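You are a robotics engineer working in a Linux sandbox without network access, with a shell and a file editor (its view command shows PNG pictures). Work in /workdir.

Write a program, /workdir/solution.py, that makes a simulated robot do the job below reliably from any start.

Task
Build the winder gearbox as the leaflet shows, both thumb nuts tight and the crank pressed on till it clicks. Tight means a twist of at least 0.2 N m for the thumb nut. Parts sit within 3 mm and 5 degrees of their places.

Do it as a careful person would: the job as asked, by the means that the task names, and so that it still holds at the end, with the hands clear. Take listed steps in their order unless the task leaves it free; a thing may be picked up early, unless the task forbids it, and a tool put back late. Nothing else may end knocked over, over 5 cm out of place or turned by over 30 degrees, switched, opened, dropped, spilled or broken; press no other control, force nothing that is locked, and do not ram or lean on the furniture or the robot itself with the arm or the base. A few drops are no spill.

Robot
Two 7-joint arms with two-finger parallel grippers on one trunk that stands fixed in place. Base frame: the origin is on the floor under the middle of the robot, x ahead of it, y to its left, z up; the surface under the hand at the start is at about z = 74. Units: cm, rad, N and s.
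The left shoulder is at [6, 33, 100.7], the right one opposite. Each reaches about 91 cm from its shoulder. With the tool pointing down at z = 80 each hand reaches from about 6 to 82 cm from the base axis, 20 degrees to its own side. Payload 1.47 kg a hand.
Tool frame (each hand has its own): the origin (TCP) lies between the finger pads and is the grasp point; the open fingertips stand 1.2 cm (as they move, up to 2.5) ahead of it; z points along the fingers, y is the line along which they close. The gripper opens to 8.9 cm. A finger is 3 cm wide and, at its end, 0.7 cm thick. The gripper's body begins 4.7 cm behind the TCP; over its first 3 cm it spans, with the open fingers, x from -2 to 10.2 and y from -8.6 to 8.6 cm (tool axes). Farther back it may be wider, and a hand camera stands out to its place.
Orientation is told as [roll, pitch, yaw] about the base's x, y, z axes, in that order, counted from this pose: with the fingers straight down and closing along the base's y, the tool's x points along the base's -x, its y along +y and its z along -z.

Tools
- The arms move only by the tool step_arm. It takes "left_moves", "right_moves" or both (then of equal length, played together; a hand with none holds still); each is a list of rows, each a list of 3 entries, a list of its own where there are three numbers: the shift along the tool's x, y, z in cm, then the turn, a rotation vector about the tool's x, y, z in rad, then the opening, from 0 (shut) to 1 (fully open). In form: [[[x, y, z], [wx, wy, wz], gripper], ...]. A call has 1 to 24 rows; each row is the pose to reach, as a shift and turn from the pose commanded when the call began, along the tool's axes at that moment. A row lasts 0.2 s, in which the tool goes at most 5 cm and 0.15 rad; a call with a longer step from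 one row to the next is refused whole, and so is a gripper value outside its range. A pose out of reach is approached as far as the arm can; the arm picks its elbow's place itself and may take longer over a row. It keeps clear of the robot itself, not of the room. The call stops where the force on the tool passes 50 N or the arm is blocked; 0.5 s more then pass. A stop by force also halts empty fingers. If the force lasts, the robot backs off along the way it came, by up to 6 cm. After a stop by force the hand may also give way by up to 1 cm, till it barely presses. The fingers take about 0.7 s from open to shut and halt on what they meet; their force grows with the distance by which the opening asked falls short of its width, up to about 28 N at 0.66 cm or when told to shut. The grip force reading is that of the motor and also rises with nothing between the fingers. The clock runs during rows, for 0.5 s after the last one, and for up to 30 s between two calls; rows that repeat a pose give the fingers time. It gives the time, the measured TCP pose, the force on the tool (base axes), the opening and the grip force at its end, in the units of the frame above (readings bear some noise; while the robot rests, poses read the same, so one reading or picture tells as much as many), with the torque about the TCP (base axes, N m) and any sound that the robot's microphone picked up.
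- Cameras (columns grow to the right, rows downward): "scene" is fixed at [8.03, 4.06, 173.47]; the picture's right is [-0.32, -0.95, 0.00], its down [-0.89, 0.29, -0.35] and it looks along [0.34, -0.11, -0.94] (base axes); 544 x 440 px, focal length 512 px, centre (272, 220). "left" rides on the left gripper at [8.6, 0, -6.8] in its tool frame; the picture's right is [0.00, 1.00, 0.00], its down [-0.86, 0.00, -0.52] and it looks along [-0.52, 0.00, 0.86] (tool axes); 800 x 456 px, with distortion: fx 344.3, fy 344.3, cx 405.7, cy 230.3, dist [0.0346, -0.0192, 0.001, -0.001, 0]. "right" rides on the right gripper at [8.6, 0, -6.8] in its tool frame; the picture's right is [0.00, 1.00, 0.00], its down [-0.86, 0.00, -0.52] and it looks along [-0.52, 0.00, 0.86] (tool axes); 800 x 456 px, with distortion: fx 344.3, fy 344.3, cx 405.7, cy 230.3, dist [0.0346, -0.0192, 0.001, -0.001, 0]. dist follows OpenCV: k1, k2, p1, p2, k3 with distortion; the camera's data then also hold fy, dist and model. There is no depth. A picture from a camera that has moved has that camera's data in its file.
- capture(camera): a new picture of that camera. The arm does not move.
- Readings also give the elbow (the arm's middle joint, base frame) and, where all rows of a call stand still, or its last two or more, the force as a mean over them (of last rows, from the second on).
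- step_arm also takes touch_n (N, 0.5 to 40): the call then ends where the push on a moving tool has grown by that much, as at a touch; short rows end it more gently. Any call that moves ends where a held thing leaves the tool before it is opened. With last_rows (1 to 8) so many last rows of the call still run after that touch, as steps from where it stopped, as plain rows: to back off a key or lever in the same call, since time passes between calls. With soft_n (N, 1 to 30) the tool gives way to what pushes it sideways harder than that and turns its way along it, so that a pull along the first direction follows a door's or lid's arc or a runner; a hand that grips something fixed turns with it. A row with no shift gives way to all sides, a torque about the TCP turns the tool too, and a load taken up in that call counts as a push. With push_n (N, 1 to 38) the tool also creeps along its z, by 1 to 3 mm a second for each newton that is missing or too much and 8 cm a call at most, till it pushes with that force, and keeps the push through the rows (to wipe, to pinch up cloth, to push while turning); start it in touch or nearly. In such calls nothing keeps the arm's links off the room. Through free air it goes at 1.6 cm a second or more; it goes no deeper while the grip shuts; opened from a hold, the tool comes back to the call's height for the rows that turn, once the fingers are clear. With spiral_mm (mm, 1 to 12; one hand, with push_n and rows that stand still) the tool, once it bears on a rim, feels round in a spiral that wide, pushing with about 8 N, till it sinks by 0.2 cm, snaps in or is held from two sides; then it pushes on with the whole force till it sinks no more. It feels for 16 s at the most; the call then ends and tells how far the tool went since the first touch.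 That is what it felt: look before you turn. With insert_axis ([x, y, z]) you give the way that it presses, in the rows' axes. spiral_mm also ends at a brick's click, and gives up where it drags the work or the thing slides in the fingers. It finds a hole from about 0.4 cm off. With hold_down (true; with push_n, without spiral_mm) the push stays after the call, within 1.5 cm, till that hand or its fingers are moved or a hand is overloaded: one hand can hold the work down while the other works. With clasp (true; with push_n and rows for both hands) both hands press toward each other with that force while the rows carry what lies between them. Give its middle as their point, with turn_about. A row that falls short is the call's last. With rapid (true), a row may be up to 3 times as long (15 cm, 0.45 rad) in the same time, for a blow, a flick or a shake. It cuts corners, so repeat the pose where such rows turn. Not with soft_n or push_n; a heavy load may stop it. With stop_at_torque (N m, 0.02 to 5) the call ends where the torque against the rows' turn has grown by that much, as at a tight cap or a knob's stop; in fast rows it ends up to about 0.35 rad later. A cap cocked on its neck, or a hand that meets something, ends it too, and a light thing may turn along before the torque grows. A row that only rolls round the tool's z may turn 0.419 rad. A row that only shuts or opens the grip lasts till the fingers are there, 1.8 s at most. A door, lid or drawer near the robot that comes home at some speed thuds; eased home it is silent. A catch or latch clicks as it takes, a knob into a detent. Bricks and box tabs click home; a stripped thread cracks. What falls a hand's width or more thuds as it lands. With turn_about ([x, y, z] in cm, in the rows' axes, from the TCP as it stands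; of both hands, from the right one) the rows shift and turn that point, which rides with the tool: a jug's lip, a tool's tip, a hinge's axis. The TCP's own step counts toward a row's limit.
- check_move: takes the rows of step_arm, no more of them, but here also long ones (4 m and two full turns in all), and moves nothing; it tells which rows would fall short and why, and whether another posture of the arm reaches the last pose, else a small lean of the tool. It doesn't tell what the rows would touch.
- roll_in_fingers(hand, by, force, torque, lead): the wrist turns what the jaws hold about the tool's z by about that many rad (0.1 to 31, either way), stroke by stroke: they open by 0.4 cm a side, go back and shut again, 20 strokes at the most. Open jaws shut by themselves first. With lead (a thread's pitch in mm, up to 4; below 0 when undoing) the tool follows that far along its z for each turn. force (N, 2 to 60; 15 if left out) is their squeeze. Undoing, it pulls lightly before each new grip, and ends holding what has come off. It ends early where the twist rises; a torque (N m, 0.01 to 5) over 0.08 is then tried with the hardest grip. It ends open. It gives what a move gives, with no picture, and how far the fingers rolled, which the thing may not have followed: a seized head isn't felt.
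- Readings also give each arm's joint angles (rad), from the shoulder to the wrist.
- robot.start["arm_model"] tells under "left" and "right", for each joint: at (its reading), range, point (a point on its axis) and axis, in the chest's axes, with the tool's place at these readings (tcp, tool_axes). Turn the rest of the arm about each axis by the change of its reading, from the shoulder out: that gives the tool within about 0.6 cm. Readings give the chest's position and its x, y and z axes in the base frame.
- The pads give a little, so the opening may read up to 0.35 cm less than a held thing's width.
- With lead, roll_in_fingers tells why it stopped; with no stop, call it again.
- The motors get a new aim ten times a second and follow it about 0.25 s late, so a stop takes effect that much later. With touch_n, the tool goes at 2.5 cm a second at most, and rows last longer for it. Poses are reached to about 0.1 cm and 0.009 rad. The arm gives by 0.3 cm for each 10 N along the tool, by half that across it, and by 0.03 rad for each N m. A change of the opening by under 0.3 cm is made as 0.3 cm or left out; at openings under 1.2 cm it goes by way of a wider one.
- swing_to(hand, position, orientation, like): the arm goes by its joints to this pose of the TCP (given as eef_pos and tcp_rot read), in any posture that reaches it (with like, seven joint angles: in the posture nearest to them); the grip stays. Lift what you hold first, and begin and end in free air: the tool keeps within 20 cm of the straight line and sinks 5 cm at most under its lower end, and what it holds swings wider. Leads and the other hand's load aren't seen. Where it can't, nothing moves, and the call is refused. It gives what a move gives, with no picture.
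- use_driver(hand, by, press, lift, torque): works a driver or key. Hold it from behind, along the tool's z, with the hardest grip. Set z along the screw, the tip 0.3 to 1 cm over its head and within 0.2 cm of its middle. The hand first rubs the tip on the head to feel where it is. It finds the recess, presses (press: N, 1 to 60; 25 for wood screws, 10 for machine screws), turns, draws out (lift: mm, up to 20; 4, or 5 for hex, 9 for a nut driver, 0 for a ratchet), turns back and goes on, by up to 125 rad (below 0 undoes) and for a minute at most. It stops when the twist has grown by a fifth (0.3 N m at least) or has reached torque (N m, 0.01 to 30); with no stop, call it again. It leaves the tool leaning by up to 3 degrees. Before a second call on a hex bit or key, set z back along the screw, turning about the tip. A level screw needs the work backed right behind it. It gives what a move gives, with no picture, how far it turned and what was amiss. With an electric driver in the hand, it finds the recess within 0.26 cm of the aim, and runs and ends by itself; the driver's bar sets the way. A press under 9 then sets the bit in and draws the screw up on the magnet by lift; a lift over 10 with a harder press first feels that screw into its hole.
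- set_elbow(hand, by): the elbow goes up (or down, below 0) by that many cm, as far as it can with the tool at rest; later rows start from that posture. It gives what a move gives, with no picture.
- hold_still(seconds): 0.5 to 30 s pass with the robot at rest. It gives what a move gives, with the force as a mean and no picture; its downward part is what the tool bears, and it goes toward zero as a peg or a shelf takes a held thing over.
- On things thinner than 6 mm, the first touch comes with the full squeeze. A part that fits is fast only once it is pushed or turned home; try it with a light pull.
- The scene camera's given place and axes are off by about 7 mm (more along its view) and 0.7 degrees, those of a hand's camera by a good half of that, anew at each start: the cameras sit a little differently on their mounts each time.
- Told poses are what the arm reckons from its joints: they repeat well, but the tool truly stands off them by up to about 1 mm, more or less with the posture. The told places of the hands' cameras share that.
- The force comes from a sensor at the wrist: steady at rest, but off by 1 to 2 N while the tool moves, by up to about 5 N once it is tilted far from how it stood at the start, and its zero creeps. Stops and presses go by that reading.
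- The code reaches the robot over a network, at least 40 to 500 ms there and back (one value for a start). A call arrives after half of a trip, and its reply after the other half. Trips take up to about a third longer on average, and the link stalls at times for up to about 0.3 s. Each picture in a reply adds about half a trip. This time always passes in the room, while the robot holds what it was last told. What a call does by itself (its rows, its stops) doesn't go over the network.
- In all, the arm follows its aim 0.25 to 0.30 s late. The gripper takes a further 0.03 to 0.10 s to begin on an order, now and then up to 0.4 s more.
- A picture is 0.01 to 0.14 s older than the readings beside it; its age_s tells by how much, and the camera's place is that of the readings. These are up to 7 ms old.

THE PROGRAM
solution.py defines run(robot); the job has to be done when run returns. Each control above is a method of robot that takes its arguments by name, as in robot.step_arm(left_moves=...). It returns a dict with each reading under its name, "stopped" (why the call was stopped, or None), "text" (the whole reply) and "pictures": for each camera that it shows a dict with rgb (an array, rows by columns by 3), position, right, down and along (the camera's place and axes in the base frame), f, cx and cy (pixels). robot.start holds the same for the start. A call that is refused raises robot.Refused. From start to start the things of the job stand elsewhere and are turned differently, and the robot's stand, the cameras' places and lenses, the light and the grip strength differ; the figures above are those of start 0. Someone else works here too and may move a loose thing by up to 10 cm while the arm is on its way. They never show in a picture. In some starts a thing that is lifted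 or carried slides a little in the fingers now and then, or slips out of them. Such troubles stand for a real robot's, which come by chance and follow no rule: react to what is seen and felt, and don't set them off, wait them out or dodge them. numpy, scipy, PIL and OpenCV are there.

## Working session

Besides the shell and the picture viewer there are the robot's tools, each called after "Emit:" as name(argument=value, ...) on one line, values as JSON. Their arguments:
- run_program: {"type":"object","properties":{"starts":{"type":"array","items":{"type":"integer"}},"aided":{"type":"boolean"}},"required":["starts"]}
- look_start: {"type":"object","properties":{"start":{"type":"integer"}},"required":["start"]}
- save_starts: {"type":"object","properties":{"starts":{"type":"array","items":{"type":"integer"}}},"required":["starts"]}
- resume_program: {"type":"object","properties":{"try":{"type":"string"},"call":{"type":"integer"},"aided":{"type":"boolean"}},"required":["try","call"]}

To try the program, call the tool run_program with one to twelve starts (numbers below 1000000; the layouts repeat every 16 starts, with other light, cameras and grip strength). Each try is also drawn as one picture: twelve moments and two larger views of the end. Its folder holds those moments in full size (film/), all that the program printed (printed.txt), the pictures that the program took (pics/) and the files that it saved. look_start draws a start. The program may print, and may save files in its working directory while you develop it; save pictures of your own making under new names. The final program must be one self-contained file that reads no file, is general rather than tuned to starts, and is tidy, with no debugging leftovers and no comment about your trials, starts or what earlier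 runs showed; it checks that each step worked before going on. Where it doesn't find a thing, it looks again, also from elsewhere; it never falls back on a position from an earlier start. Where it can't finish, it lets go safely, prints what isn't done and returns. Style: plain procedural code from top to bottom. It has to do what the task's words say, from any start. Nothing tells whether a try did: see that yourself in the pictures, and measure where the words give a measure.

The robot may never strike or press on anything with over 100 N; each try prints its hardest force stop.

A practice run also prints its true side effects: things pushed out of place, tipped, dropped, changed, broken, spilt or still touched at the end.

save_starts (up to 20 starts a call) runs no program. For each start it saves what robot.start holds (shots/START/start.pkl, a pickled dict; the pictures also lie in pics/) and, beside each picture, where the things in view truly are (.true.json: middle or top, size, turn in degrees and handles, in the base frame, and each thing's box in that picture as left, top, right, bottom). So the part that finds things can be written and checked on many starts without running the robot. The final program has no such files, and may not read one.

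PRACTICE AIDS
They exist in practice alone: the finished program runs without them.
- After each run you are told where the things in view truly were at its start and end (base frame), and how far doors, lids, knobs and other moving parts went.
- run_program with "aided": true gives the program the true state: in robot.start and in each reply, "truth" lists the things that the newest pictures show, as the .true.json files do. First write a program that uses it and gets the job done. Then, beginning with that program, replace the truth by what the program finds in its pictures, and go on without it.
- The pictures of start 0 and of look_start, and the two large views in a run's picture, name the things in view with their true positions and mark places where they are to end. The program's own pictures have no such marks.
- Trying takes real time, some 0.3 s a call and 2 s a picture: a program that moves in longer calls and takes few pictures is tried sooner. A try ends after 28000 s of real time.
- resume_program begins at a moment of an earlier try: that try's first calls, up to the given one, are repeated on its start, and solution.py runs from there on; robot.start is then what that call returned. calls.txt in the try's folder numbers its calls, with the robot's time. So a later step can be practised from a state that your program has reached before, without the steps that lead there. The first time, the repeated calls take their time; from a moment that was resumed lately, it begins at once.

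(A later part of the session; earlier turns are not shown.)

```bash
cd /workdir && cat src/30_views.py src/35_finding.py
```

```text
# ---------------------------------------------------------------------------------------------
# Pictures, and fitting a shape's outline to their edges
# ---------------------------------------------------------------------------------------------

# Middle and half width of the hue (degrees), and the least saturation.
HUES = {"red": (0, 15, 0.28), "orange": (24, 12, 0.30), "vivid orange": (24, 12, 0.52), "brass": (42, 13, 0.38),
        "yellow": (48, 14, 0.36), "teal": (183, 20, 0.22), "purple": (258, 30, 0.22)}
MAT_COLOUR = np.array([0.72, 1.0, 0.79])


def make_view(picture, correction, balance, tool_pose, width):
    told = frame(picture["position"],
                 Rotation.from_matrix(np.array([picture[k] for k in ("right", "down", "along")]).T).as_matrix())
    rgb = cv2.GaussianBlur(picture["rgb"].astype(np.float32) / 255, (0, 0), 0.6) * np.float32(balance)
    lens = np.array([[picture["f"], 0, picture["cx"]], [0, picture.get("fy", picture["f"]), picture["cy"]], [0, 0, 1]])
    return {"told": told, "pose": told @ correction, "rgb": rgb, "lens": lens,
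            "dist": np.array(picture.get("dist", np.zeros(5)), float), "tool": tool_pose, "width": width, "maps": {}}


def colour_balance(views):
    """The gains that undo a camera's cast: they give the green mat, which fills most of the views, its own colour."""
    colours = np.vstack([view["rgb"][::4, ::4].reshape(-1, 3) for view in views])
    mat = (colours.argmax(1) == 1) & (colours[:, 1] > 1.12 * colours.min(1))
    gains = MAT_COLOUR / np.median(colours[mat], 0) if mat.mean() > 0.1 else np.ones(3)
    return gains / gains.mean()


def project(view, points):
    X = (np.asarray(points, float) - view["pose"][:3, 3]) @ view["pose"][:3, :3]
    depth = np.maximum(X[..., 2], 0.5)
    x, y = X[..., 0] / depth, X[..., 1] / depth
    k1, k2, p1, p2, k3 = view["dist"]
    r2 = np.minimum(x * x + y * y, 2.2)
    gain = 1 + r2 * (k1 + r2 * (k2 + r2 * k3))
    K = view["lens"]
    return np.stack([(x * gain + 2 * p1 * x * y + p2 * (r2 + 2 * x * x)) * K[0, 0] + K[0, 2],
                     (y * gain + p1 * (r2 + 2 * y * y) + 2 * p2 * x * y) * K[1, 1] + K[1, 2]], -1)


def rays(view, pixels):
    x = cv2.undistortPoints(np.array(pixels, float).reshape(-1, 1, 2), view["lens"], view["dist"]).reshape(-1, 2)
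    return np.c_[x, np.ones(len(x))] @ view["pose"][:3, :3].T


def on_plane(view, pixels, z):
    eye, d = view["pose"][:3, 3], rays(view, pixels)
    return eye + d * (z - eye[2]) / np.minimum(d[:, 2:], -1e-3)


def in_picture(view, pixels, margin=0):
    rows, columns = view["rgb"].shape[:2]
    return ((pixels[..., 0] >= margin) & (pixels[..., 0] <= columns - 1 - margin)
            & (pixels[..., 1] >= margin) & (pixels[..., 1] <= rows - 1 - margin))


def sample(image, pixels):
    grid = np.asarray(pixels, np.float32).reshape(len(pixels), -1, 2)
    values = [cv2.remap(image, part[..., 0], part[..., 1], cv2.INTER_LINEAR, borderMode=cv2.BORDER_REPLICATE)
              for part in np.array_split(grid, 1 + len(grid) // 30000)]
    return np.concatenate(values).reshape(pixels.shape[:-1] + image.shape[2:])


def ramp(x, low, high):
    return np.clip((x - low) / (high - low), 0, 1)


def colour_map(view, colour):
    """How well each pixel matches a colour, from 0 to 1."""
    maps = view["maps"]
    if "hsv" not in maps:
        maps["hsv"] = cv2.split(cv2.cvtColor(view["rgb"], cv2.COLOR_RGB2HSV))
    if colour not in maps:
        hue, saturation, value = maps["hsv"]
        if colour in HUES:
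            middle, half, least = HUES[colour]
            off = np.abs((hue - middle + 180) % 360 - 180)
            maps[colour] = (ramp(off, half + 4, half - 4) * ramp(saturation, 0.6 * least, 1.4 * least)
                            * ramp(value, 0.03, 0.08))
        elif colour == "green":
            r, g, b = cv2.split(view["rgb"] + 0.02)
            maps[colour] = ramp(np.log(g / np.maximum(r, b)), 0.04, 0.14)
        elif colour == "grey":
            maps[colour] = 1 - colour_map(view, "green")
        elif colour == "bright":
            maps[colour] = np.log(view["rgb"].mean(2) + 0.04)
        elif colour == "any":
            maps[colour] = np.log(view["rgb"] + 0.1) * 0.7
        elif colour == "dark":
            maps[colour] = -colour_map(view, "bright")
        elif colour == "white":
            maps[colour] = 0.6 * np.log(view["rgb"].min(2) + 0.04) - 0.5 * colour_map(view, "green")
    return maps[colour]


def draw_pieces(mask, view, T, pieces, origin=(0, 0), scale=1.0):
    for piece in pieces:
        pixels = (project(view, apply(T, piece)) - origin) * scale
        hull = cv2.convexHull(np.clip(pixels * 16, -1e6, 1e6).astype(np.int32))
        cv2.fillConvexPoly(mask, hull, 1, cv2.LINE_8, 4)
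    return mask


def hidden_mask(view, blockers=()):
    """The pixels behind the hand's own fingers or behind other shapes, given as (pose, pieces)."""
    if "fingers" not in view["maps"]:
        view["maps"]["fingers"] = draw_pieces(np.zeros(view["rgb"].shape[:2], np.uint8), view, view["tool"],
                                              box_corners(gripper_boxes(view["width"])[:11]))
    mask = view["maps"]["fingers"].copy()
    for T, pieces in blockers:
        draw_pieces(mask, view, T, pieces)
    return cv2.dilate(mask, np.ones((5, 5), np.uint8))


def silhouette(view, T, pieces, covered_by=(), spacing=2.5):
    """Points of the pieces (in their own frame) on their outline in the picture, with outward normals."""
    starts, ends = [], []
    for piece in pieces:
        hull = cv2.convexHull(project(view, apply(T, piece)).astype(np.float32), returnPoints=False).ravel()
        starts.append(piece[hull])
        ends.append(piece[np.roll(hull, -1)])
    starts, ends = np.vstack(starts), np.vstack(ends)
    a, b = project(view, apply(T, starts)), project(view, apply(T, ends))
    length = np.linalg.norm(b - a, axis=1) + 1e-9
    passed = np.cumsum(length)
    marks = np.arange(spacing / 2, passed[-1], max(spacing, passed[-1] / 3000))
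    edge = np.searchsorted(passed, marks)
    points = ends[edge] + (starts - ends)[edge] * ((passed[edge] - marks) / length[edge])[:, None]
    normals = ((b - a) / length[:, None])[edge][:, ::-1] * [1, -1]
    if len(pieces) + len(covered_by) > 1:
        pixels = project(view, apply(T, points))
        low = np.clip(pixels.min(0) - 4, -50, 900)
        size = ((np.clip(pixels.max(0) + 4, low + 1, 950) - low) * 3).astype(int) + 1
        mask = draw_pieces(np.zeros(size[::-1], np.uint8), view, T, list(pieces) + list(covered_by), low, 3)
        free = np.ones(len(points), bool)
        for out in (0.6, 2.0):
            at = np.clip(np.round((pixels + normals * out - low) * 3).astype(int), 0, size - 1)
            free &= mask[at[:, 1], at[:, 0]] == 0
        points, normals = points[free], normals[free]
    return points, normals


def ring_edge(view, T, radius, z, x=0.0, y=0.0, inward=False, spacing=2.0):
    points, normals = silhouette(view, T, [circle(radius, z, x, y, 64)], spacing=spacing)
    return points, -normals if inward else normals


def outline(view, kind, T):
    """The edges that a shape shows, as (points, normals, the colour on their inner side)."""
    if kind == "base":
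        points, normals = silhouette(view, T, [SOLE], STUDS + [BLOCK], 10.0)
        upper = points[:, 2] > SOLE_TOP - 0.01
        return ([ring_edge(view, T, 0.49, DOT_TOP, x, DOT_SIDE) + (colour,) for colour, x in DOTS.items()]
                + [silhouette(view, T, [BLOCK], STUDS, 8.0) + ("dark",), (points[upper], normals[upper], "grey")])
    height = PIECES[kind][0][:, 2].max()
    face = height if apply(inverse(T), view["pose"][:3, 3])[2] > height / 2 else 0.0
    if kind == "bearing":
        seal = abs(face - 0.015)
        return [ring_edge(view, T, 1.11, seal) + ("red",), ring_edge(view, T, 0.7, seal, inward=True) + ("red",)]
    if kind == "thumb nut":
        return [silhouette(view, T, PIECES[kind], spacing=3.5) + ("any",),
                ring_edge(view, T, 0.43, face, inward=True, spacing=1.5) + ("bright",)]
    if kind == "spacer":
        points, normals = silhouette(view, T, PIECES[kind])
        beyond = np.abs(points[:, 2] - face) > 0.01
        return [(points[beyond], normals[beyond], "any"), ring_edge(view, T, 0.8, face) + ("any",),
                ring_edge(view, T, 0.43, face, inward=True) + ("any",)]
    if kind == "crank":
        hub, arm, handle = PIECES[kind]
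        return [silhouette(view, T, [hub, arm], [handle]) + ("vivid orange",),
                silhouette(view, T, [handle], [hub, arm]) + ("dark",)]
    if kind == "plate":
        holes = [(1.35, x) for x in DOTS.values()] + [(0.46, side * STUD_PITCH) for side in (-1, 1)]
        return ([silhouette(view, T, PIECES[kind], spacing=6.0) + ("any",)]
                + [ring_edge(view, T, radius, height, x, spacing=5.0) + ("any",) for radius, x in holes])
    return [silhouette(view, T, PIECES[kind], spacing=2.0) + (COLOUR[kind],)]


def find_edges(view, pixels, normals, colour, reach):
    """Along each normal: the offset at which the colour ends, and whether it does end there."""
    steps = np.arange(-reach - 3, reach + 3.1, 0.5)
    line = pixels[:, None] + normals[:, None] * steps[:, None]
    profile = sample(colour_map(view, colour), line)
    drop = profile[:, 4:-8] - profile[:, 8:-4]
    if colour == "any":
        drop = np.linalg.norm(drop, axis=2)
    best = np.argmax(drop * np.exp(-0.5 * (steps[6:-6] / reach) ** 2), 1)
    rows = np.arange(len(pixels))
    found = drop[rows, best] > (0.25 if colour in HUES else 0.10)
    window = sample(view["rgb"], line)[rows[:, None], best[:, None] + 6 + np.arange(-4, 5)]
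    change = np.einsum("nkc,nc->nk", np.diff(window, axis=1), window[:, -1] - window[:, 0])
    weight = np.maximum(change, 0) ** 2 + 1e-12
    return steps[best + 6] + weight @ np.arange(-1.75, 2, 0.5) / weight.sum(1), found


def match_outline(view, kind, T, hidden, reach):
    """The outline's visible points, their normals, the edge pixels found for them and which were found."""
    matches = [(np.zeros((0, 3)), np.zeros((0, 2)), np.zeros((0, 2)), np.zeros(0, bool))]
    for points, normals, colour in outline(view, kind, T):
        pixels = project(view, apply(T, points))
        seen = in_picture(view, pixels, 4)
        seen[seen] = hidden[pixels[seen, 1].astype(int), pixels[seen, 0].astype(int)] == 0
        if seen.any():
            offset, found = find_edges(view, pixels[seen], normals[seen], colour, reach)
            matches.append((points[seen], normals[seen], pixels[seen] + normals[seen] * offset[:, None], found))
    return [np.concatenate(column) for column in zip(*matches)]


def fit_pose(views, kind, T, doubt, reaches=(8, 4, 2, 2), axes=None, pivot=None, blockers=()):
    """Moves a shape onto its edges in the views. doubt: how far the pose may be off, as shifts along and
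    turns about the axes. Returns the pose, the share of the outline that fits and its count of points."""
    axes = T[:3, :3] if axes is None else axes
    pivot = apply(T, PIECES[kind][0].mean(0) if kind in PIECES else np.zeros(3)) if pivot is None else pivot
    doubt = np.maximum(np.array(doubt, float), 1e-6)
    hidden = [hidden_mask(view, blockers) for view in views]

    def moved(d):
        return shifted(turned(T, turn(axes @ d[3:]), pivot), axes @ d[:3])

    def misses(d, matches):
        pose = moved(d)
        return np.concatenate([((project(view, apply(pose, points)) - edges) * normals).sum(1)
                               for view, (points, normals, edges, _) in zip(views, matches)])

    d = np.zeros(6)
    for reach in reaches:
        matches = [match_outline(view, kind, moved(d), mask, reach) for view, mask in zip(views, hidden)]
        found = np.concatenate([m[3] for m in matches])
        if found.sum() < 8:
            return T, 0.0, len(found)
        miss = misses(d, matches)
        J = np.stack([misses(d + 1e-4 * e, matches) - miss for e in np.eye(6)], 1) / 1e-4
        step = np.zeros(6)
        for scale in (reach, reach / 2, reach / 4, reach / 4):
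            weight = found / (1 + ((miss + J @ step) / max(scale, 0.5)) ** 2) ** 2
            step = -np.linalg.solve(J.T @ (J * weight[:, None]) + np.diag(doubt ** -2),
                                    J.T @ (weight * miss) + d / doubt ** 2)
        d = d + step
    return moved(d), np.mean(found & (np.abs(misses(d, matches)) < 1.0)), len(found)


# ---------------------------------------------------------------------------------------------
# Finding the base and the parts in pictures
# ---------------------------------------------------------------------------------------------

# The tilts (degrees, about its x) in which each part can rest, and the area (cm2) that its colour covers.
RESTS = {"bearing": (0,), "thumb nut": (0,), "spacer": (0, 90), "spool pinion": (0, 103), "double gear": (0, 31, 118),
         "crank gear": (0, 50, 116), "plate": (0,), "crank": (90, -90)}
AREAS = {"bearing": (0.6, 4), "thumb nut": (2, 11), "spacer": (1.2, 11), "spool pinion": (3, 16), "double gear": (8, 34),
         "crank gear": (8, 36), "plate": (25, 130), "crank": (3, 16)}


def patch_map(view, colour):
    """Like colour_map; white counts where it stands out from its surroundings."""
    if colour != "white":
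        return colour_map(view, colour)
    if "white patches" not in view["maps"]:
        size = int(3.2 * view["lens"][0, 0] / max(view["pose"][2, 3] - TABLE_Z - 4, 8)) | 1
        raised = cv2.morphologyEx(colour_map(view, colour), cv2.MORPH_TOPHAT, np.ones((size, size), np.uint8))
        view["maps"]["white patches"] = ramp(raised, 0.2, 0.5) * ramp(view["maps"]["hsv"][1], 0.36, 0.22)
    return view["maps"]["white patches"]


def patches(view, colour, z, least, most):
    """The middles (pixels) of the patches of a colour that would cover such an area at height z."""
    mask = ((patch_map(view, colour) > 0.5) & (hidden_mask(view) == 0)).astype(np.uint8)
    _, _, stats, middles = cv2.connectedComponentsWithStats(cv2.morphologyEx(mask, cv2.MORPH_CLOSE, np.ones((3, 3), np.uint8)))
    if len(middles) < 2:
        return np.zeros((0, 2))
    d = rays(view, middles[1:])
    depth = (z - view["pose"][2, 3]) / np.minimum(d[:, 2], -1e-3)
    area = stats[1:, cv2.CC_STAT_AREA] * (depth / view["lens"][0, 0]) ** 2 / np.linalg.norm(d, axis=1)
    return middles[1:][(area > least) & (area < most) & (stats[1:, cv2.CC_STAT_AREA] >= 6)]


def base_guesses(view):
    """Poses of the base that would explain three coloured dots in a row."""
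    z = TABLE_Z + DOT_TOP
    dots = [patches(view, colour, z, 0.2, 1.3) for colour in DOTS]
    if min(map(len, dots)) == 0:
        return []
    first, middle, last = [on_plane(view, pixels, z) for pixels in dots]
    rows = [(a, b, c) for a in first for b in middle if np.linalg.norm(a - b) < 1.2 * SEAT_PITCH for c in last
            if abs(np.linalg.norm(c - a) - 2 * SEAT_PITCH) < 0.5 and np.linalg.norm((a + c) / 2 - b) < 0.25]
    return [frame(b, turn(UP * heading(c - a))) @ frame((0, -DOT_SIDE, -DOT_TOP)) for a, b, c in rows]


def spot_base(view):
    """The bare base's pose in one view, or None."""
    best, least = None, 0.55
    for guess in base_guesses(view):
        T, share, count = fit_pose([view], "base", guess, (0.3, 0.3, 0.4, 0.01, 0.01, 0.03), (5, 3, 2))
        if share > least and count > 50:
            best, least = T, share
    return best


def calibrate(views):
    """How one hand's camera really sits on its mount, and the base's pose as that hand finds it."""
    sightings = [(view, T) for view, T in zip(views, map(spot_base, views)) if T is not None]
    if len(sightings) < 3:
        return None
    first, x = sightings[-1][1], np.zeros(9)
    doubt = np.array([0.5] * 3 + [0.006] * 3 + [2, 2, 0.1])

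    def poses(x):
        return (frame(x[:3], turn(x[3:6])),
                frame((first[0, 3] + x[6], first[1, 3] + x[7], TABLE_Z), turn(UP * (heading(first[:, 0]) + x[8]))))

    def misses(x, matches):
        (correction, base), result = poses(x), [3 * x / doubt]
        for (view, _), (points, normals, edges, found) in zip(sightings, matches):
            pixels = project(dict(view, pose=view["told"] @ correction), apply(base, points))
            result.append(((pixels - edges) * normals).sum(1)[found])
        return np.concatenate(result)

    matches = [match_outline(view, "base", T, hidden_mask(view), 2) for view, T in sightings]
    return poses(least_squares(misses, x, loss="soft_l1", x_scale=doubt, args=(matches,)).x)


def inner_points(kind):
    """Points of a part that show its colour from any side."""
    if kind in DISCS:
        return circle(0.87, PIECES[kind][0][:, 2].max(), count=12)
    if kind == "spacer":
        return np.vstack([circle(0.62, 4.0, count=8)] + [circle(0.35, z, count=3) for z in (0.5, 1.5, 2.5, 3.2)])
    pieces = BULK[kind][:2] if kind == "crank" else BULK[kind]
    points = np.vstack([p - 0.25 * np.clip((p - p.mean(0)) / (np.ptp(p, axis=0) / 2), -1, 1) for p in pieces])
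    return np.vstack([points[::7]] + [(p[::31] + p.mean(0)) / 2 for p in pieces])


def resting_slants(kind):
    """The turns from upright in which a part can rest. The crank may also stand on its hub and the end of its arm."""
    return [turn([np.radians(tilt), 0, 0]) for tilt in RESTS[kind]] + [turn([0, 0.29, 0])] * (kind == "crank")


def resting_poses(kind):
    """The ways in which a part can rest on the table, each with the middle of its colour over the origin."""
    poses = []
    for slant in resting_slants(kind):
        for yaw in np.arange(24) * np.pi / 12 if slant[2, 2] < 1 or kind == "plate" else [0.0]:
            R = turn(UP * yaw) @ slant
            middle = R @ inner_points(kind).mean(0)
            poses.append(frame((-middle[0], -middle[1], TABLE_Z - (body_of(kind) @ R[2]).min()), R))
    return np.array(poses)


def middle_of(kind, T):
    return apply(T, inner_points(kind).mean(0))


def settled(kind, T):
    """The pose in which a part that is about at T would rest on the table."""
    spin = turn(UP * (heading(T[2, :2]) - np.pi / 2) * (kind not in ("plate", "crank")))
    ups = [spin @ up for up in [slant[2] for slant in resting_slants(kind)] + [level(np.pi / 2), -UP] * (kind in DISCS)]
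    T = turned(T, turn_between(T[:3, :3] @ max(ups, key=lambda up: up @ T[2, :3]), UP), middle_of(kind, T))
    return shifted(T, UP * (TABLE_Z - apply(T, body_of(kind))[:, 2].min()))


def rests_flat(kind, T):
    """Whether a pose is a plain one on a level support."""
    if kind == "crank":
        return np.abs(T[2, [0, 2]]).max() < 0.1
    if kind in GEARS + ("spacer",) and T[2, 2] > 0.999999:
        return True
    return kind not in GEARS and np.abs(settled(kind, T) - T).max() < 0.01


def fit_part(views, kind, T, *manner):
    """Like fit_pose, trying teeth in every phase, which the pose that it returns leaves out."""
    if kind not in TEETH:
        return fit_pose(views, kind, T, *manner)[:2]
    fits = [fit_pose(views, kind, T @ frame(axes=turn(UP * phase)), *manner)
            for phase in np.arange(0, 2 * np.pi / TEETH[kind] - 0.01, np.pi / 24)]
    best, share, _ = max(fits, key=lambda fit: fit[1])
    return frame(best[:3, 3], turn_between(T[:3, 2], best[:3, 2]) @ T[:3, :3]), share


def refine(views, kind, T, slack=1.0):
    """Fits a resting part closely, flat on the table unless it clearly leans on something.
    Returns its pose and the share of its outline that fits."""
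    spin, flat = 0.2 * (kind not in ("bearing", "spacer")), rests_flat(kind, T)
    if not flat:
        doubt, axes = (slack, slack, slack, 0.15, 0.15, spin), None
    elif kind != "crank" and abs(T[2, 2]) < 0.5:
        doubt, axes = (slack, slack, 0, 0, 0, 0.2), np.eye(3)
    else:
        lean, height = 0.06 * (kind == "crank"), 0.15 * (kind in GEARS + ("crank", "spacer"))
        doubt, axes = (slack, slack, height, lean, lean, spin), turn(UP * heading(T[:3, 0]))
    reaches = (16, 8, 8, 4, 2, 2) if kind == "plate" else (8, 4, 2, 2)
    T, share = fit_part(views, kind, T, doubt, reaches, axes, middle_of(kind, T))
    resting = settled(kind, T)
    if not flat and rests_flat(kind, resting) and np.abs(resting - T).max() < 1.0:
        resting, fitting = refine(views, kind, resting, slack)
        if fitting > share - 0.04:
            return resting, fitting
    return T, share


def table_guesses(views, kind):
    """Poses on the table in which a part would explain a patch of its colour."""
    rests = resting_poses(kind)
    heights = rests[:, 2, :3] @ inner_points(kind).mean(0) + rests[:, 2, 3]
    guesses = [np.zeros((0, 4, 4))]
    for view in views:
        for pixel in patches(view, COLOUR[kind], heights.mean(), *AREAS[kind]):
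            eye, d = view["pose"][:3, 3], rays(view, pixel)[0]
            poses = rests.copy()
            poses[:, :2, 3] += (eye + d * (heights[:, None] - eye[2]) / d[2])[:, :2]
            guesses.append(poses)
    return np.concatenate(guesses)


def stray_guesses(views, kind):
    """Poses at any slant, where the lines of sight to patches of the part's colour meet."""
    least, most = AREAS[kind]
    lines = [(view["pose"][:3, 3], unit(rays(view, pixel)[0])) for view in views
             for pixel in patches(view, COLOUR[kind], TABLE_Z + 2, 0.4 * least, 2 * most)]
    crossings = []
    for (a, u), (b, v) in itertools.combinations(lines, 2):
        if u @ v < 0.97 and np.linalg.norm(a - b) > 1:
            s, t = np.linalg.solve([[1, -u @ v], [u @ v, -1]], [(b - a) @ u, (b - a) @ v])
            crossings.append((np.linalg.norm(a + s * u - b - t * v), (a + s * u + b + t * v) / 2))
    middles = []
    for gap, point in sorted(crossings, key=lambda crossing: crossing[0]):
        if gap < 0.25 * np.sqrt(most) and 0 < point[2] - TABLE_Z < 11 and all(np.linalg.norm(point - m) > 0.3 for m in middles):
            middles.append(point)
    tilts = np.arange({"plate": 3, "bearing": 7, "thumb nut": 7, "spacer": 7}.get(kind, 13)) * np.pi / 12
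    spins = np.arange({"plate": 12, "crank": 24}.get(kind, 1)) * np.pi / 12
    slants = [turn(tilt * level(way)) for tilt in tilts for way in np.arange(0, 6.28, np.pi / 12 / max(np.sin(tilt), 0.01))]
    poses = np.array([frame(axes=slant @ turn(UP * spin)) @ frame(-inner_points(kind).mean(0))
                      for slant in slants for spin in spins])
    guesses = (np.array([frame(m) for m in middles[:30000 // len(poses)]]).reshape(-1, 1, 4, 4) @ poses).reshape(-1, 4, 4)
    return guesses[(guesses[:, 2, :3] @ body_of(kind)[::5].T).min(1) + guesses[:, 2, 3] > TABLE_Z - 0.6]


def spacer_guesses(views, base):
    """Poses on the base, which is much of a spacer's colour, in which a spacer's rim and sides would run along edges."""
    rests = resting_poses("spacer")[:13]
    places = np.array([(x, y, BLOCK_TOP if abs(x) < 9.4 and abs(y) < 2.2 else SOLE_TOP)
                       for x in np.arange(-11, 11.1, 0.25) for y in np.arange(-4.5, 4.6, 0.25)])
    poses = np.concatenate([base @ frame(place - TABLE_Z * UP) @ rests for place in places])
    axes, contrast = poses[:, None, :3, 2], np.zeros(len(poses))
    for view in views:
        sight = poses[:, None, :3, 3] + 2 * axes - view["pose"][:3, 3]
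        across = np.cross(axes, sight)
        across /= np.linalg.norm(across, axis=2, keepdims=True)
        radial = circle(1, 0, count=8) @ poses[:, :3, :3].transpose(0, 2, 1)
        outward = np.concatenate([radial] + [across, -across] * 4, 1)
        heights = np.c_[np.repeat(4.0 * ((sight * axes).sum(2) < 0), 8, 1), np.tile(np.arange(8) * 0.45 + 0.4, (len(poses), 1))]
        inner, outer = [project(view, poses[:, None, :3, 3] + heights[..., None] * axes + radius * outward)
                        for radius in (0.62, 0.98)]
        bright = colour_map(view, "bright")
        step = np.abs(sample(bright, inner) - sample(bright, outer)) * sample(patch_map(view, "white"), inner)
        contrast += (ramp(step, 0.03, 0.2) * in_picture(view, inner)).mean(1)
    return poses[np.argsort(-contrast)[:25]]


def best_fits(views, kind, guesses, count):
    """Fits the guesses that match the part's colour best, at so many places. Returns (score, pose), the best first."""
    if len(guesses) == 0:
        return []
    points = inner_points(kind) @ guesses[:, :3, :3].transpose(0, 2, 1) + guesses[:, None, :3, 3]
    middles, hits, sights = points.mean(1), [], []
    for view in views:
        pixels = project(view, points)
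        near = 25 / np.maximum(np.linalg.norm(middles - view["pose"][:3, 3], axis=1), 25)
        seen = near[:, None] * in_picture(view, pixels) * (sample(hidden_mask(view), pixels) == 0)
        hits.append((seen * sample(patch_map(view, COLOUR[kind]), pixels)).mean(1))
        sights.append(seen.mean(1))
    match, found = np.sum(hits, 0) / (np.sum(sights, 0) + 0.1), []
    while match.max() > 0.3 and len(found) < count:
        here = np.linalg.norm(middles - middles[match.argmax()], axis=1) < (6 if kind == "plate" else 2.2)
        best_views = [views[k] for k in np.argsort([-hit[match.argmax()] for hit in hits])[:4]]
        untried, fits = match * here, []
        while untried.max() > 0.3 and len(fits) < 6 and max([0] + [fit[0] for fit in fits]) < 0.85:
            upright = untried * (guesses[:, 2, 2] > 0.999)
            k = np.argmax(upright if upright.max() > 0.7 * untried.max() else untried)
            T, share = refine(best_views, kind, guesses[k])
            if 0.2 < share < 0.6:
                T, share = max((T, share), refine(best_views, kind, T), key=lambda fit: fit[1])
            sunk = apply(T, body_of(kind))[:, 2].min() < TABLE_Z - 0.35
            fits.append((0.0 if sunk else np.sqrt(share * match[k]), T))
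            untried[np.linalg.norm(points - points[k], axis=2).max(1) < 0.9] = 0
            untried[np.abs(guesses[:, :3, :3] - guesses[k, :3, :3]).max((1, 2)) < 0.1] = 0
        found.append(max(fits, key=lambda fit: fit[0]))
        match[here] = 0
    return sorted(found, key=lambda fit: -fit[0])
```

```bash
cd /workdir && cat src/40_arm.py src/45_room.py src/50_moves.py
```

```text
# ---------------------------------------------------------------------------------------------
# The arms' kinematics. Postures come in batches: one row of seven joint angles each.
# ---------------------------------------------------------------------------------------------

HANDS = ("left", "right")
OTHER = {"left": "right", "right": "left"}
SIDE = {"left": 1.0, "right": -1.0}
state = {}


def load_arms(start):
    state["arms"] = {}
    for hand in HANDS:
        told, chest = start["arm_model"][hand], np.array(start["chest position"])
        axes = np.array([unit(a) for a in told["axis"]])
        state["arms"][hand] = {
            "at": np.array(told["at"]), "range": np.array(told["range"]).T, "axes": axes,
            "points": np.array(told["point"]) + chest, "skews": np.array([np.cross(np.eye(3), a) for a in axes]),
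            "tool": frame(told["tcp"] + chest, Rotation.from_matrix(np.array(told["tool_axes"]).T).as_matrix())}


def shoulder(hand):
    return state["arms"][hand]["points"][0]


def forward(hand, postures):
    """The joints' axes and points, and the tool's pose, for each posture."""
    arm = state["arms"][hand]
    change = np.atleast_2d(postures) - arm["at"]
    R, t = np.tile(np.eye(3), (len(change), 1, 1)), np.zeros((len(change), 3))
    axes, points = [], []
    for axis, point, K, angle in zip(arm["axes"], arm["points"], arm["skews"], change.T[:, :, None, None]):
        axes.append(R @ axis)
        points.append(R @ point + t)
        R = R @ (np.eye(3) + np.sin(angle) * K + (1 - np.cos(angle)) * (K @ K))
        t = points[-1] - R @ point
    tools = np.tile(np.eye(4), (len(change), 1, 1))
    tools[:, :3, :3], tools[:, :3, 3] = R @ arm["tool"][:3, :3], R @ arm["tool"][:3, 3] + t
    return np.stack(axes, 1), np.stack(points, 1), tools


def solve(hand, goals, postures, swivels=None, rounds=25):
    """Postures near the given ones that reach the goals, and which of them do. A swivel is the slope
    of the elbow's axis: 0 with the elbow upright, above 0 with the elbow leaning to the right."""
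    low, high = state["arms"][hand]["range"]
    goals, q = np.reshape(goals, (-1, 4, 4)), np.array(np.atleast_2d(postures), float)
    for _ in range(rounds):
        axes, points, tools = forward(hand, q)
        twist = Rotation.from_matrix(goals[:, :3, :3] @ tools[:, :3, :3].transpose(0, 2, 1)).as_rotvec()
        miss = np.c_[(goals[:, :3, 3] - tools[:, :3, 3]) / 30, twist]
        J = np.concatenate([np.cross(axes, tools[:, None, :3, 3] - points) / 30, axes], 2)
        if swivels is not None:
            miss = np.c_[miss, swivels - axes[:, 3, 2]]
            J = np.concatenate([J, np.cross(axes, axes[:, 3:4])[:, :, 2:] * (np.arange(7) < 3)[:, None]], 2)
        if np.abs(miss).max() < 1e-4:
            break
        step = (J @ np.linalg.solve(J.transpose(0, 2, 1) @ J + 1e-3 * np.eye(J.shape[2]), miss[:, :, None]))[:, :, 0]
        q += step / np.maximum(np.abs(step).max(1, keepdims=True) / 0.4, 1)
        q[:, 3] = np.maximum(q[:, 3], 0.3)
    q[:, 6] = wrap(q[:, 6])
    inside = ((q > low + 0.08) & (q < high - 0.08)).all(1) & (q[:, 3] > 0.62)
    return q, inside & (np.abs(miss).max(1) < 2e-3)


def follow(hand, postures, goals):
    """The postures in which the arm arrives when its tool goes straight to the goals, its joints moving least."""
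    starts, goals = forward(hand, postures)[2], np.reshape(goals, (-1, 4, 4))
    twists = Rotation.from_matrix(goals[:, :3, :3] @ starts[:, :3, :3].transpose(0, 2, 1)).as_rotvec()
    for share in np.arange(1, 6) / 5:
        between = starts + share * (goals - starts)
        between[:, :3, :3] = Rotation.from_rotvec(share * twists).as_matrix() @ starts[:, :3, :3]
        postures, reached = solve(hand, between, postures, None, 6)
    return postures, reached


def postures_for(hand, goals, swivels):
    """Elbow-up postures for the goals, and which of the goals can be reached."""
    goals = np.reshape(goals, (-1, 4, 4))
    arm = goals[:, :3, 3] - 17 * goals[:, :3, 2] - shoulder(hand)
    way = np.arctan2(arm[:, 1], arm[:, 0])
    far = np.clip((np.hypot(arm[:, 0], arm[:, 1]) - 40) / 30, -0.6, 1)
    upright = np.einsum("nij,nj->ni", np.array([turn_between(-z, UP) for z in goals[:, :3, 2]]), goals[:, :3, 0])
    spin = wrap(np.arctan2(upright[:, 1], upright[:, 0]) - way)
    guess = np.c_[-SIDE[hand] * way, 0.1 + 0.8 * far, 0 * way, 2.3 - 1.2 * far, 0 * way, 0.9 + 0 * way, SIDE[hand] * spin]
    q, _ = solve(hand, goals, guess, np.zeros(len(goals)), 12)
    return solve(hand, goals, q, np.broadcast_to(swivels, len(goals)))
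# ---------------------------------------------------------------------------------------------
# The room as a map of heights, and what of the robot would touch it
# ---------------------------------------------------------------------------------------------

MAP_CORNER, MAP_CELL, MAP_SIZE = np.array([5.0, -75.0]), 0.25, (440, 560)
MAP_X, MAP_Y = np.meshgrid(*[MAP_CORNER[k] + MAP_CELL * np.arange(MAP_SIZE[k]) for k in (0, 1)], indexing="ij")


def cells(points):
    index = np.round((points[..., :2] - MAP_CORNER) / MAP_CELL).astype(int)
    return np.clip(index[..., 0], 0, MAP_SIZE[0] - 1), np.clip(index[..., 1], 0, MAP_SIZE[1] - 1)


def footprint(points):
    hull = cv2.convexHull(np.round((points[:, :2] - MAP_CORNER) / MAP_CELL * 16)[:, ::-1].astype(np.int32))
    return cv2.fillConvexPoly(np.zeros(MAP_SIZE, np.uint8), hull, 1, cv2.LINE_8, 4)


def widened(image, by):
    size = 2 * int(round(by / MAP_CELL)) + 1
    return cv2.dilate(image, cv2.getStructuringElement(cv2.MORPH_ELLIPSE if by < 2.5 else cv2.MORPH_RECT, (size, size)))


def room_without(*left_out, clutter=True):
    """The heights of all that stands on the table, but for the parts given."""
    heights = np.maximum(state["tall"], state["clutter"] * clutter).astype(np.float32)
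    shapes = [(part["pose"], BULK[part["kind"]]) for part in state["parts"]
              if part["pose"] is not None and not any(part is p for p in left_out)]
    if "base" in state:
        shapes.append((state["base"], [SOLE, BLOCK] + STUDS))
    for T, pieces in shapes:
        for piece in pieces:
            points = apply(T, piece)
            heights = np.maximum(heights, footprint(points) * np.float32(points[:, 2].max()))
    return {0: heights}


def heights_at(room, points, margin):
    if margin not in room:
        room[margin] = widened(room[0], margin)
    return room[margin][cells(points)]


def gripper_points(width):
    """Points on the gripper's skin in the tool frame."""
    points = []
    for number, (low, high) in enumerate(gripper_boxes(width)):
        counts = np.ceil((high - low) / (0.75 if number in (0, 5) else 1.7)).astype(int) + 1
        grid = np.stack(np.meshgrid(*[np.linspace(*span) for span in zip(low, high, counts)]), -1).reshape(-1, 3)
        points.append(grid[(np.isclose(grid, low) | np.isclose(grid, high)).any(1)])
    return np.vstack(points)


def tools_clear(room, tools, points, margin, gap=0.12):
    """Which tool poses keep these points of the tool frame off the table, the wall and all things."""
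    placed = points @ tools[:, :3, :3].transpose(0, 2, 1) + tools[:, None, :3, 3]
    floor = np.maximum(heights_at(room, placed, margin) + margin - 0.2, TABLE_Z + gap)
    return ((placed[..., 2] > floor) & (placed[..., 1] > state["wall"] + 1.0 + margin)).all(1)


def arm_balls(hand, postures):
    """Balls that hold the arm from its elbow to its flange and, the last three, the gripper; and their radii."""
    axes, points, tools = forward(hand, postures)
    elbow, wrist, flange = points[:, 3], points[:, 5], points[:, 6]
    out, forearm = SIDE[hand] * axes[:, 3], -SIDE[hand] * axes[:, 4]
    balls = [elbow, elbow + 9 * out, wrist - 26 * forearm + 6 * out, wrist - 18 * forearm, wrist - 9 * forearm,
             wrist, wrist + 6.5 * SIDE[hand] * axes[:, 5], flange - 7 * tools[:, :3, 2], flange]
    balls += [tools[:, :3] @ point for point in ([0, 0, -9, 1], [8.8, 0, -8.3, 1], [0, 0, -1.5, 1])]
    return np.stack(balls, 1), np.array([6.5, 5.5, 5.5, 5.5, 5.5, 5.0, 4.8, 5.0, 4.5, 6.5, 3.0, 5.0])


def arm_clearance(room, hand, postures, other=None):
    """How far each posture keeps the arm from the room and from the other arm, parked or in the posture given."""
    balls, radii = arm_balls(hand, postures)
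    others = arm_balls(OTHER[hand], state["parked"][OTHER[hand]] if other is None else other)[0]
    apart = (np.linalg.norm(balls[:, :, None] - others[:, None], axis=3) - radii).min(2)
    free = np.minimum(balls[..., 2] - np.maximum(heights_at(room, balls, 5.0), TABLE_Z), balls[..., 1] - state["wall"])
    return np.minimum((apart - radii).min(1), (free - radii)[:, :-3].min(1))


def gap_to_wall(hand, postures):
    balls, radii = arm_balls(hand, postures)
    return (balls[..., 1] - radii)[:, :-3].min(1) - state["wall"]


def gap_to_gripper(points, width):
    """The least distance of points of the tool frame from the gripper."""
    low, high = gripper_boxes(width).transpose(1, 0, 2)
    points = np.reshape(points, (-1, 1, 3))
    return np.linalg.norm(np.maximum(np.maximum(low - points, points - high), 0), axis=2).min()
# ---------------------------------------------------------------------------------------------
# Moving
# ---------------------------------------------------------------------------------------------

OPEN = 8.9
SWIVELS = {"left": (0.0, 0.2, -0.2, 0.4, -0.4), "right": (-0.1, -0.25, -0.4, -0.55, 0.1, 0.3)}
PARKED = {"left": frame((33, 40, 104), tool_axes(-np.pi / 2)), "right": frame((33, -33, 104), tool_axes(np.pi / 2))}


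class Trouble(Exception):
    """A step did not work; another attempt may."""


class Refusal(Trouble):
    """The robot would not make a move."""


def call(control, hand, aim, /, **arguments):
    """Runs a control that moves one hand and keeps track of its commanded pose, which is known more
    finely than its joints read. Returns why the call stopped, if it did."""
    try:
        state["now"] = getattr(state["robot"], control)(**arguments)
    except state["robot"].Refused as refusal:
        raise Refusal(f"{control} was refused: {refusal}")
    stopped, before = state["now"]["stopped"], state["aim"][hand]
    state["heard"] += "".join(line for line in state["now"]["text"].splitlines() if line.startswith("heard"))
    if stopped and "touch_n" in arguments:
        way = aim[:3, 3] - before[:3, 3]
        share = (tool(hand)[:3, 3] - before[:3, 3]) @ way / max(way @ way, 1e-6)
        aim = frame(before[:3, 3] + share * way, before[:3, :3] @ turn(share * rotvec_of(before[:3, :3].T @ aim[:3, :3])))
    elif "push_n" in arguments:
        aim = backed(aim, (aim[:3, 3] - tool(hand)[:3, 3]) @ aim[:3, 2])
    known = not stopped or "touch_n" in arguments
    state["aim"][hand] = aim if known and np.linalg.norm(aim[:3, 3] - tool(hand)[:3, 3]) < 0.8 else tool(hand)
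    for holder in [h for h in state["held"] if opening(h) < 0.5]:
        part = state["held"].pop(holder)["part"]
        lose(part, tool(holder)[:3, 3])
        raise Trouble(f"the {part['kind']} has slipped out of the fingers")
    if stopped and "blocked" in stopped:
        raise Trouble(f"the {hand} arm was blocked")
    return stopped


def reading(hand, name):
    return np.array(state["now"][f"{hand}_{name}"], float)


def tool(hand):
    return frame(reading(hand, "eef_pos"), Rotation.from_euler("xyz", reading(hand, "tcp_rot")).as_matrix() @ FINGERS_DOWN)


def joints(hand):
    return reading(hand, "joint angles")


def opening(hand):
    return float(reading(hand, "grip_width"))


def backed(T, by):
    return shifted(T, -by * T[:3, 2])


def play(hand, poses, **guards):
    """One row for each pose. Returns why it stopped, if it did."""
    now, then = gap_to_wall(hand, [joints(hand), follow(hand, joints(hand), poses[-1])[0][0]])
    if then < min(0.3, now - 0.2):
        raise Refusal(f"the {hand} arm would touch the wall")
    grip = float(np.clip((state["asked"][hand] + 0.05) / 8.95, 0, 1)) if state["asked"][hand] else 0.0
    steps = [inverse(state["aim"][hand]) @ T for T in poses]
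    rows = [[T[:3, 3].tolist(), rotvec_of(T[:3, :3]).tolist(), grip] for T in steps]
    return call("step_arm", hand, poses[-1], **{hand + "_moves": rows}, **guards)


def rest(hand, rows=1, **guards):
    return play(hand, [state["aim"][hand]] * rows, **guards)


def set_fingers(hand, width):
    state["asked"][hand] = width
    rest(hand)


def glide(hand, goal, pace=3.0, **guards):
    """Goes straight to a pose, by about pace cm a row. Returns why it stopped, if it did."""
    start = state["aim"][hand]
    way = inverse(start) @ goal
    shift, twist = way[:3, 3], rotvec_of(way[:3, :3])
    count = int(np.clip(np.ceil(max(np.linalg.norm(shift) / pace, np.linalg.norm(twist) / 0.1)), 1, 24))
    stopped = play(hand, [start @ frame(shift * k / count, turn(twist * k / count)) for k in range(1, count + 1)], **guards)
    if not stopped and np.linalg.norm((tool(hand) - goal)[:2, 3]) > 0.8:
        raise Trouble(f"the {hand} hand fell short of its goal")
    return stopped


def rise(hand, by):
    glide(hand, shifted(state["aim"][hand], UP * by), 2.0)


def pick_postures(room, hand, goals):
    """For each goal a posture that keeps the arm clear, and which goals have one."""
    goals = np.reshape(goals, (-1, 4, 4))
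    postures, best = np.zeros((len(goals), 7)), np.full(len(goals), 0.8)
    wanted = np.linalg.norm(goals[:, :3, 3] - 17 * goals[:, :3, 2] - shoulder(hand), axis=1) < 78
    for swivel in SWIVELS[hand]:
        todo = np.flatnonzero(wanted & (best < 4.5))
        if len(todo):
            others, reached = postures_for(hand, goals[todo], swivel)
            clearance = arm_clearance(room, hand, others)
            better = reached & (clearance > best[todo] + 0.5)
            postures[todo[better]], best[todo[better]] = others[better], clearance[better]
    return postures, best > 1.0


def way_clear(room, hand, start, end, points, other, clearance):
    postures = np.linspace(start, end, 30)
    tools = forward(hand, postures)[2]
    away = np.linalg.norm(tools[:, None, :3, 3] - tools[[0, -1], :3, 3], axis=2).min(1)
    return (arm_clearance(room, hand, postures, other).min() > clearance
            and tools_clear(room, tools[away > 0.7], points, 0.25).all()
            and tools_clear(room, tools[away > 4], points, 1.5, 1.5).all())


def plan_route(room, hand, start, end, points, other):
    """The postures to swing through, with the other arm in the posture given: the end alone, or one or two
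    higher ones before it; none if there is no clear way."""
    clearance = min(1.0, arm_clearance(room, hand, [start, end], other).min() - 0.05)
    if way_clear(room, hand, start, end, points, other, clearance):
        return [end]
    seeds = np.repeat(np.linspace(start, end, 3), 3, 0)
    axes, _, tools = forward(hand, seeds)
    goals = [shifted(T, by * (UP + 0.4 * unit(([40, 10 * SIDE[hand], 0] - T[:3, 3]) * [1, 1, 0])))
             for T, by in zip(tools, (4, 10, 18) * 3)]
    stops = [start, end] + [np.array([0.45, 0.15, 0, 1.55, 0, 1.45, q[6]]) for q in (start, end)]
    for swivels in (axes[:, 3, 2], axes[:, 3, 2] + 0.3 * SIDE[hand]):
        postures, reached = solve(hand, goals, seeds, swivels)
        stops += list(postures[reached])
    between = range(2, len(stops))
    routes = [(0, a, 1) for a in between] + [(0, a, b, 1) for a in between for b in between if a != b]
    legs = {}
    for route in sorted(routes, key=lambda r: (np.linalg.norm(np.diff([stops[k] for k in r], axis=0), axis=1) + 0.7).sum()):
        for a, b in zip(route, route[1:]):
            if (a, b) not in legs:
                legs[a, b] = way_clear(room, hand, stops[a], stops[b], points, other, clearance)
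            if not legs[a, b]:
                break
        else:
            return [stops[k] for k in route[1:]]
    return []


def swing(hand, goal, posture, halvings=3):
    """Goes by the joints to a pose; by halves where the way is long or is refused."""
    start = joints(hand)
    if np.abs(posture - start).max() < 2.8:
        angles = Rotation.from_matrix(goal[:3, :3] @ FINGERS_DOWN).as_euler("xyz")
        try:
            stopped = call("swing_to", hand, goal, hand=hand, position=goal[:3, 3].tolist(), orientation=angles.tolist(),
                           like=posture.tolist())
        except Refusal:
            if halvings == 0:
                raise
        else:
            if stopped:
                raise Trouble(f"the {hand} hand was stopped on its way")
            return
    middle = (start + posture) / 2
    swing(hand, forward(hand, middle)[2][0], middle, max(halvings - 1, 0))
    swing(hand, goal, posture, max(halvings - 1, 0))


def load_of(hand):
    """Points of what the hand holds, in the tool frame."""
    held = state["held"].get(hand)
    return apply(held["pose"], body_of(held["part"]["kind"])[::3]) if held else np.zeros((0, 3))


def travel(hand, goal, posture=None):
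    """Swings the hand to a pose by a way that is clear."""
    room = room_without()
    if posture is None:
        postures, found = pick_postures(room, hand, goal)
        if not found[0]:
            raise Trouble(f"the {hand} hand cannot reach its goal")
        posture = postures[0]
    points = np.vstack([gripper_points(opening(hand)), load_of(hand)])
    route = plan_route(room, hand, joints(hand), posture, points, joints(OTHER[hand]))
    if not route:
        raise Trouble(f"the {hand} hand has no clear way")
    for posture, T in zip(route, list(forward(hand, route)[2][:-1]) + [goal]):
        swing(hand, T, posture)


def park(hand):
    if np.linalg.norm(tool(hand)[:3, 3] - PARKED[hand][:3, 3]) > 3:
        travel(hand, PARKED[hand], state["parked"][hand])


def look(hand):
    """A picture by the hand's camera, whose told place also gives the tool's pose more finely than its reading."""
    picture = state["robot"].capture(camera=hand)["pictures"][hand]
    view = make_view(picture, state["correction"][hand], state["balance"][hand], tool(hand), opening(hand))
    state["mounts"][hand].append(inverse(tool(hand)) @ view["told"])
    view["tool"] = view["told"] @ inverse(mean_pose(state["mounts"][hand]))
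    return view
```

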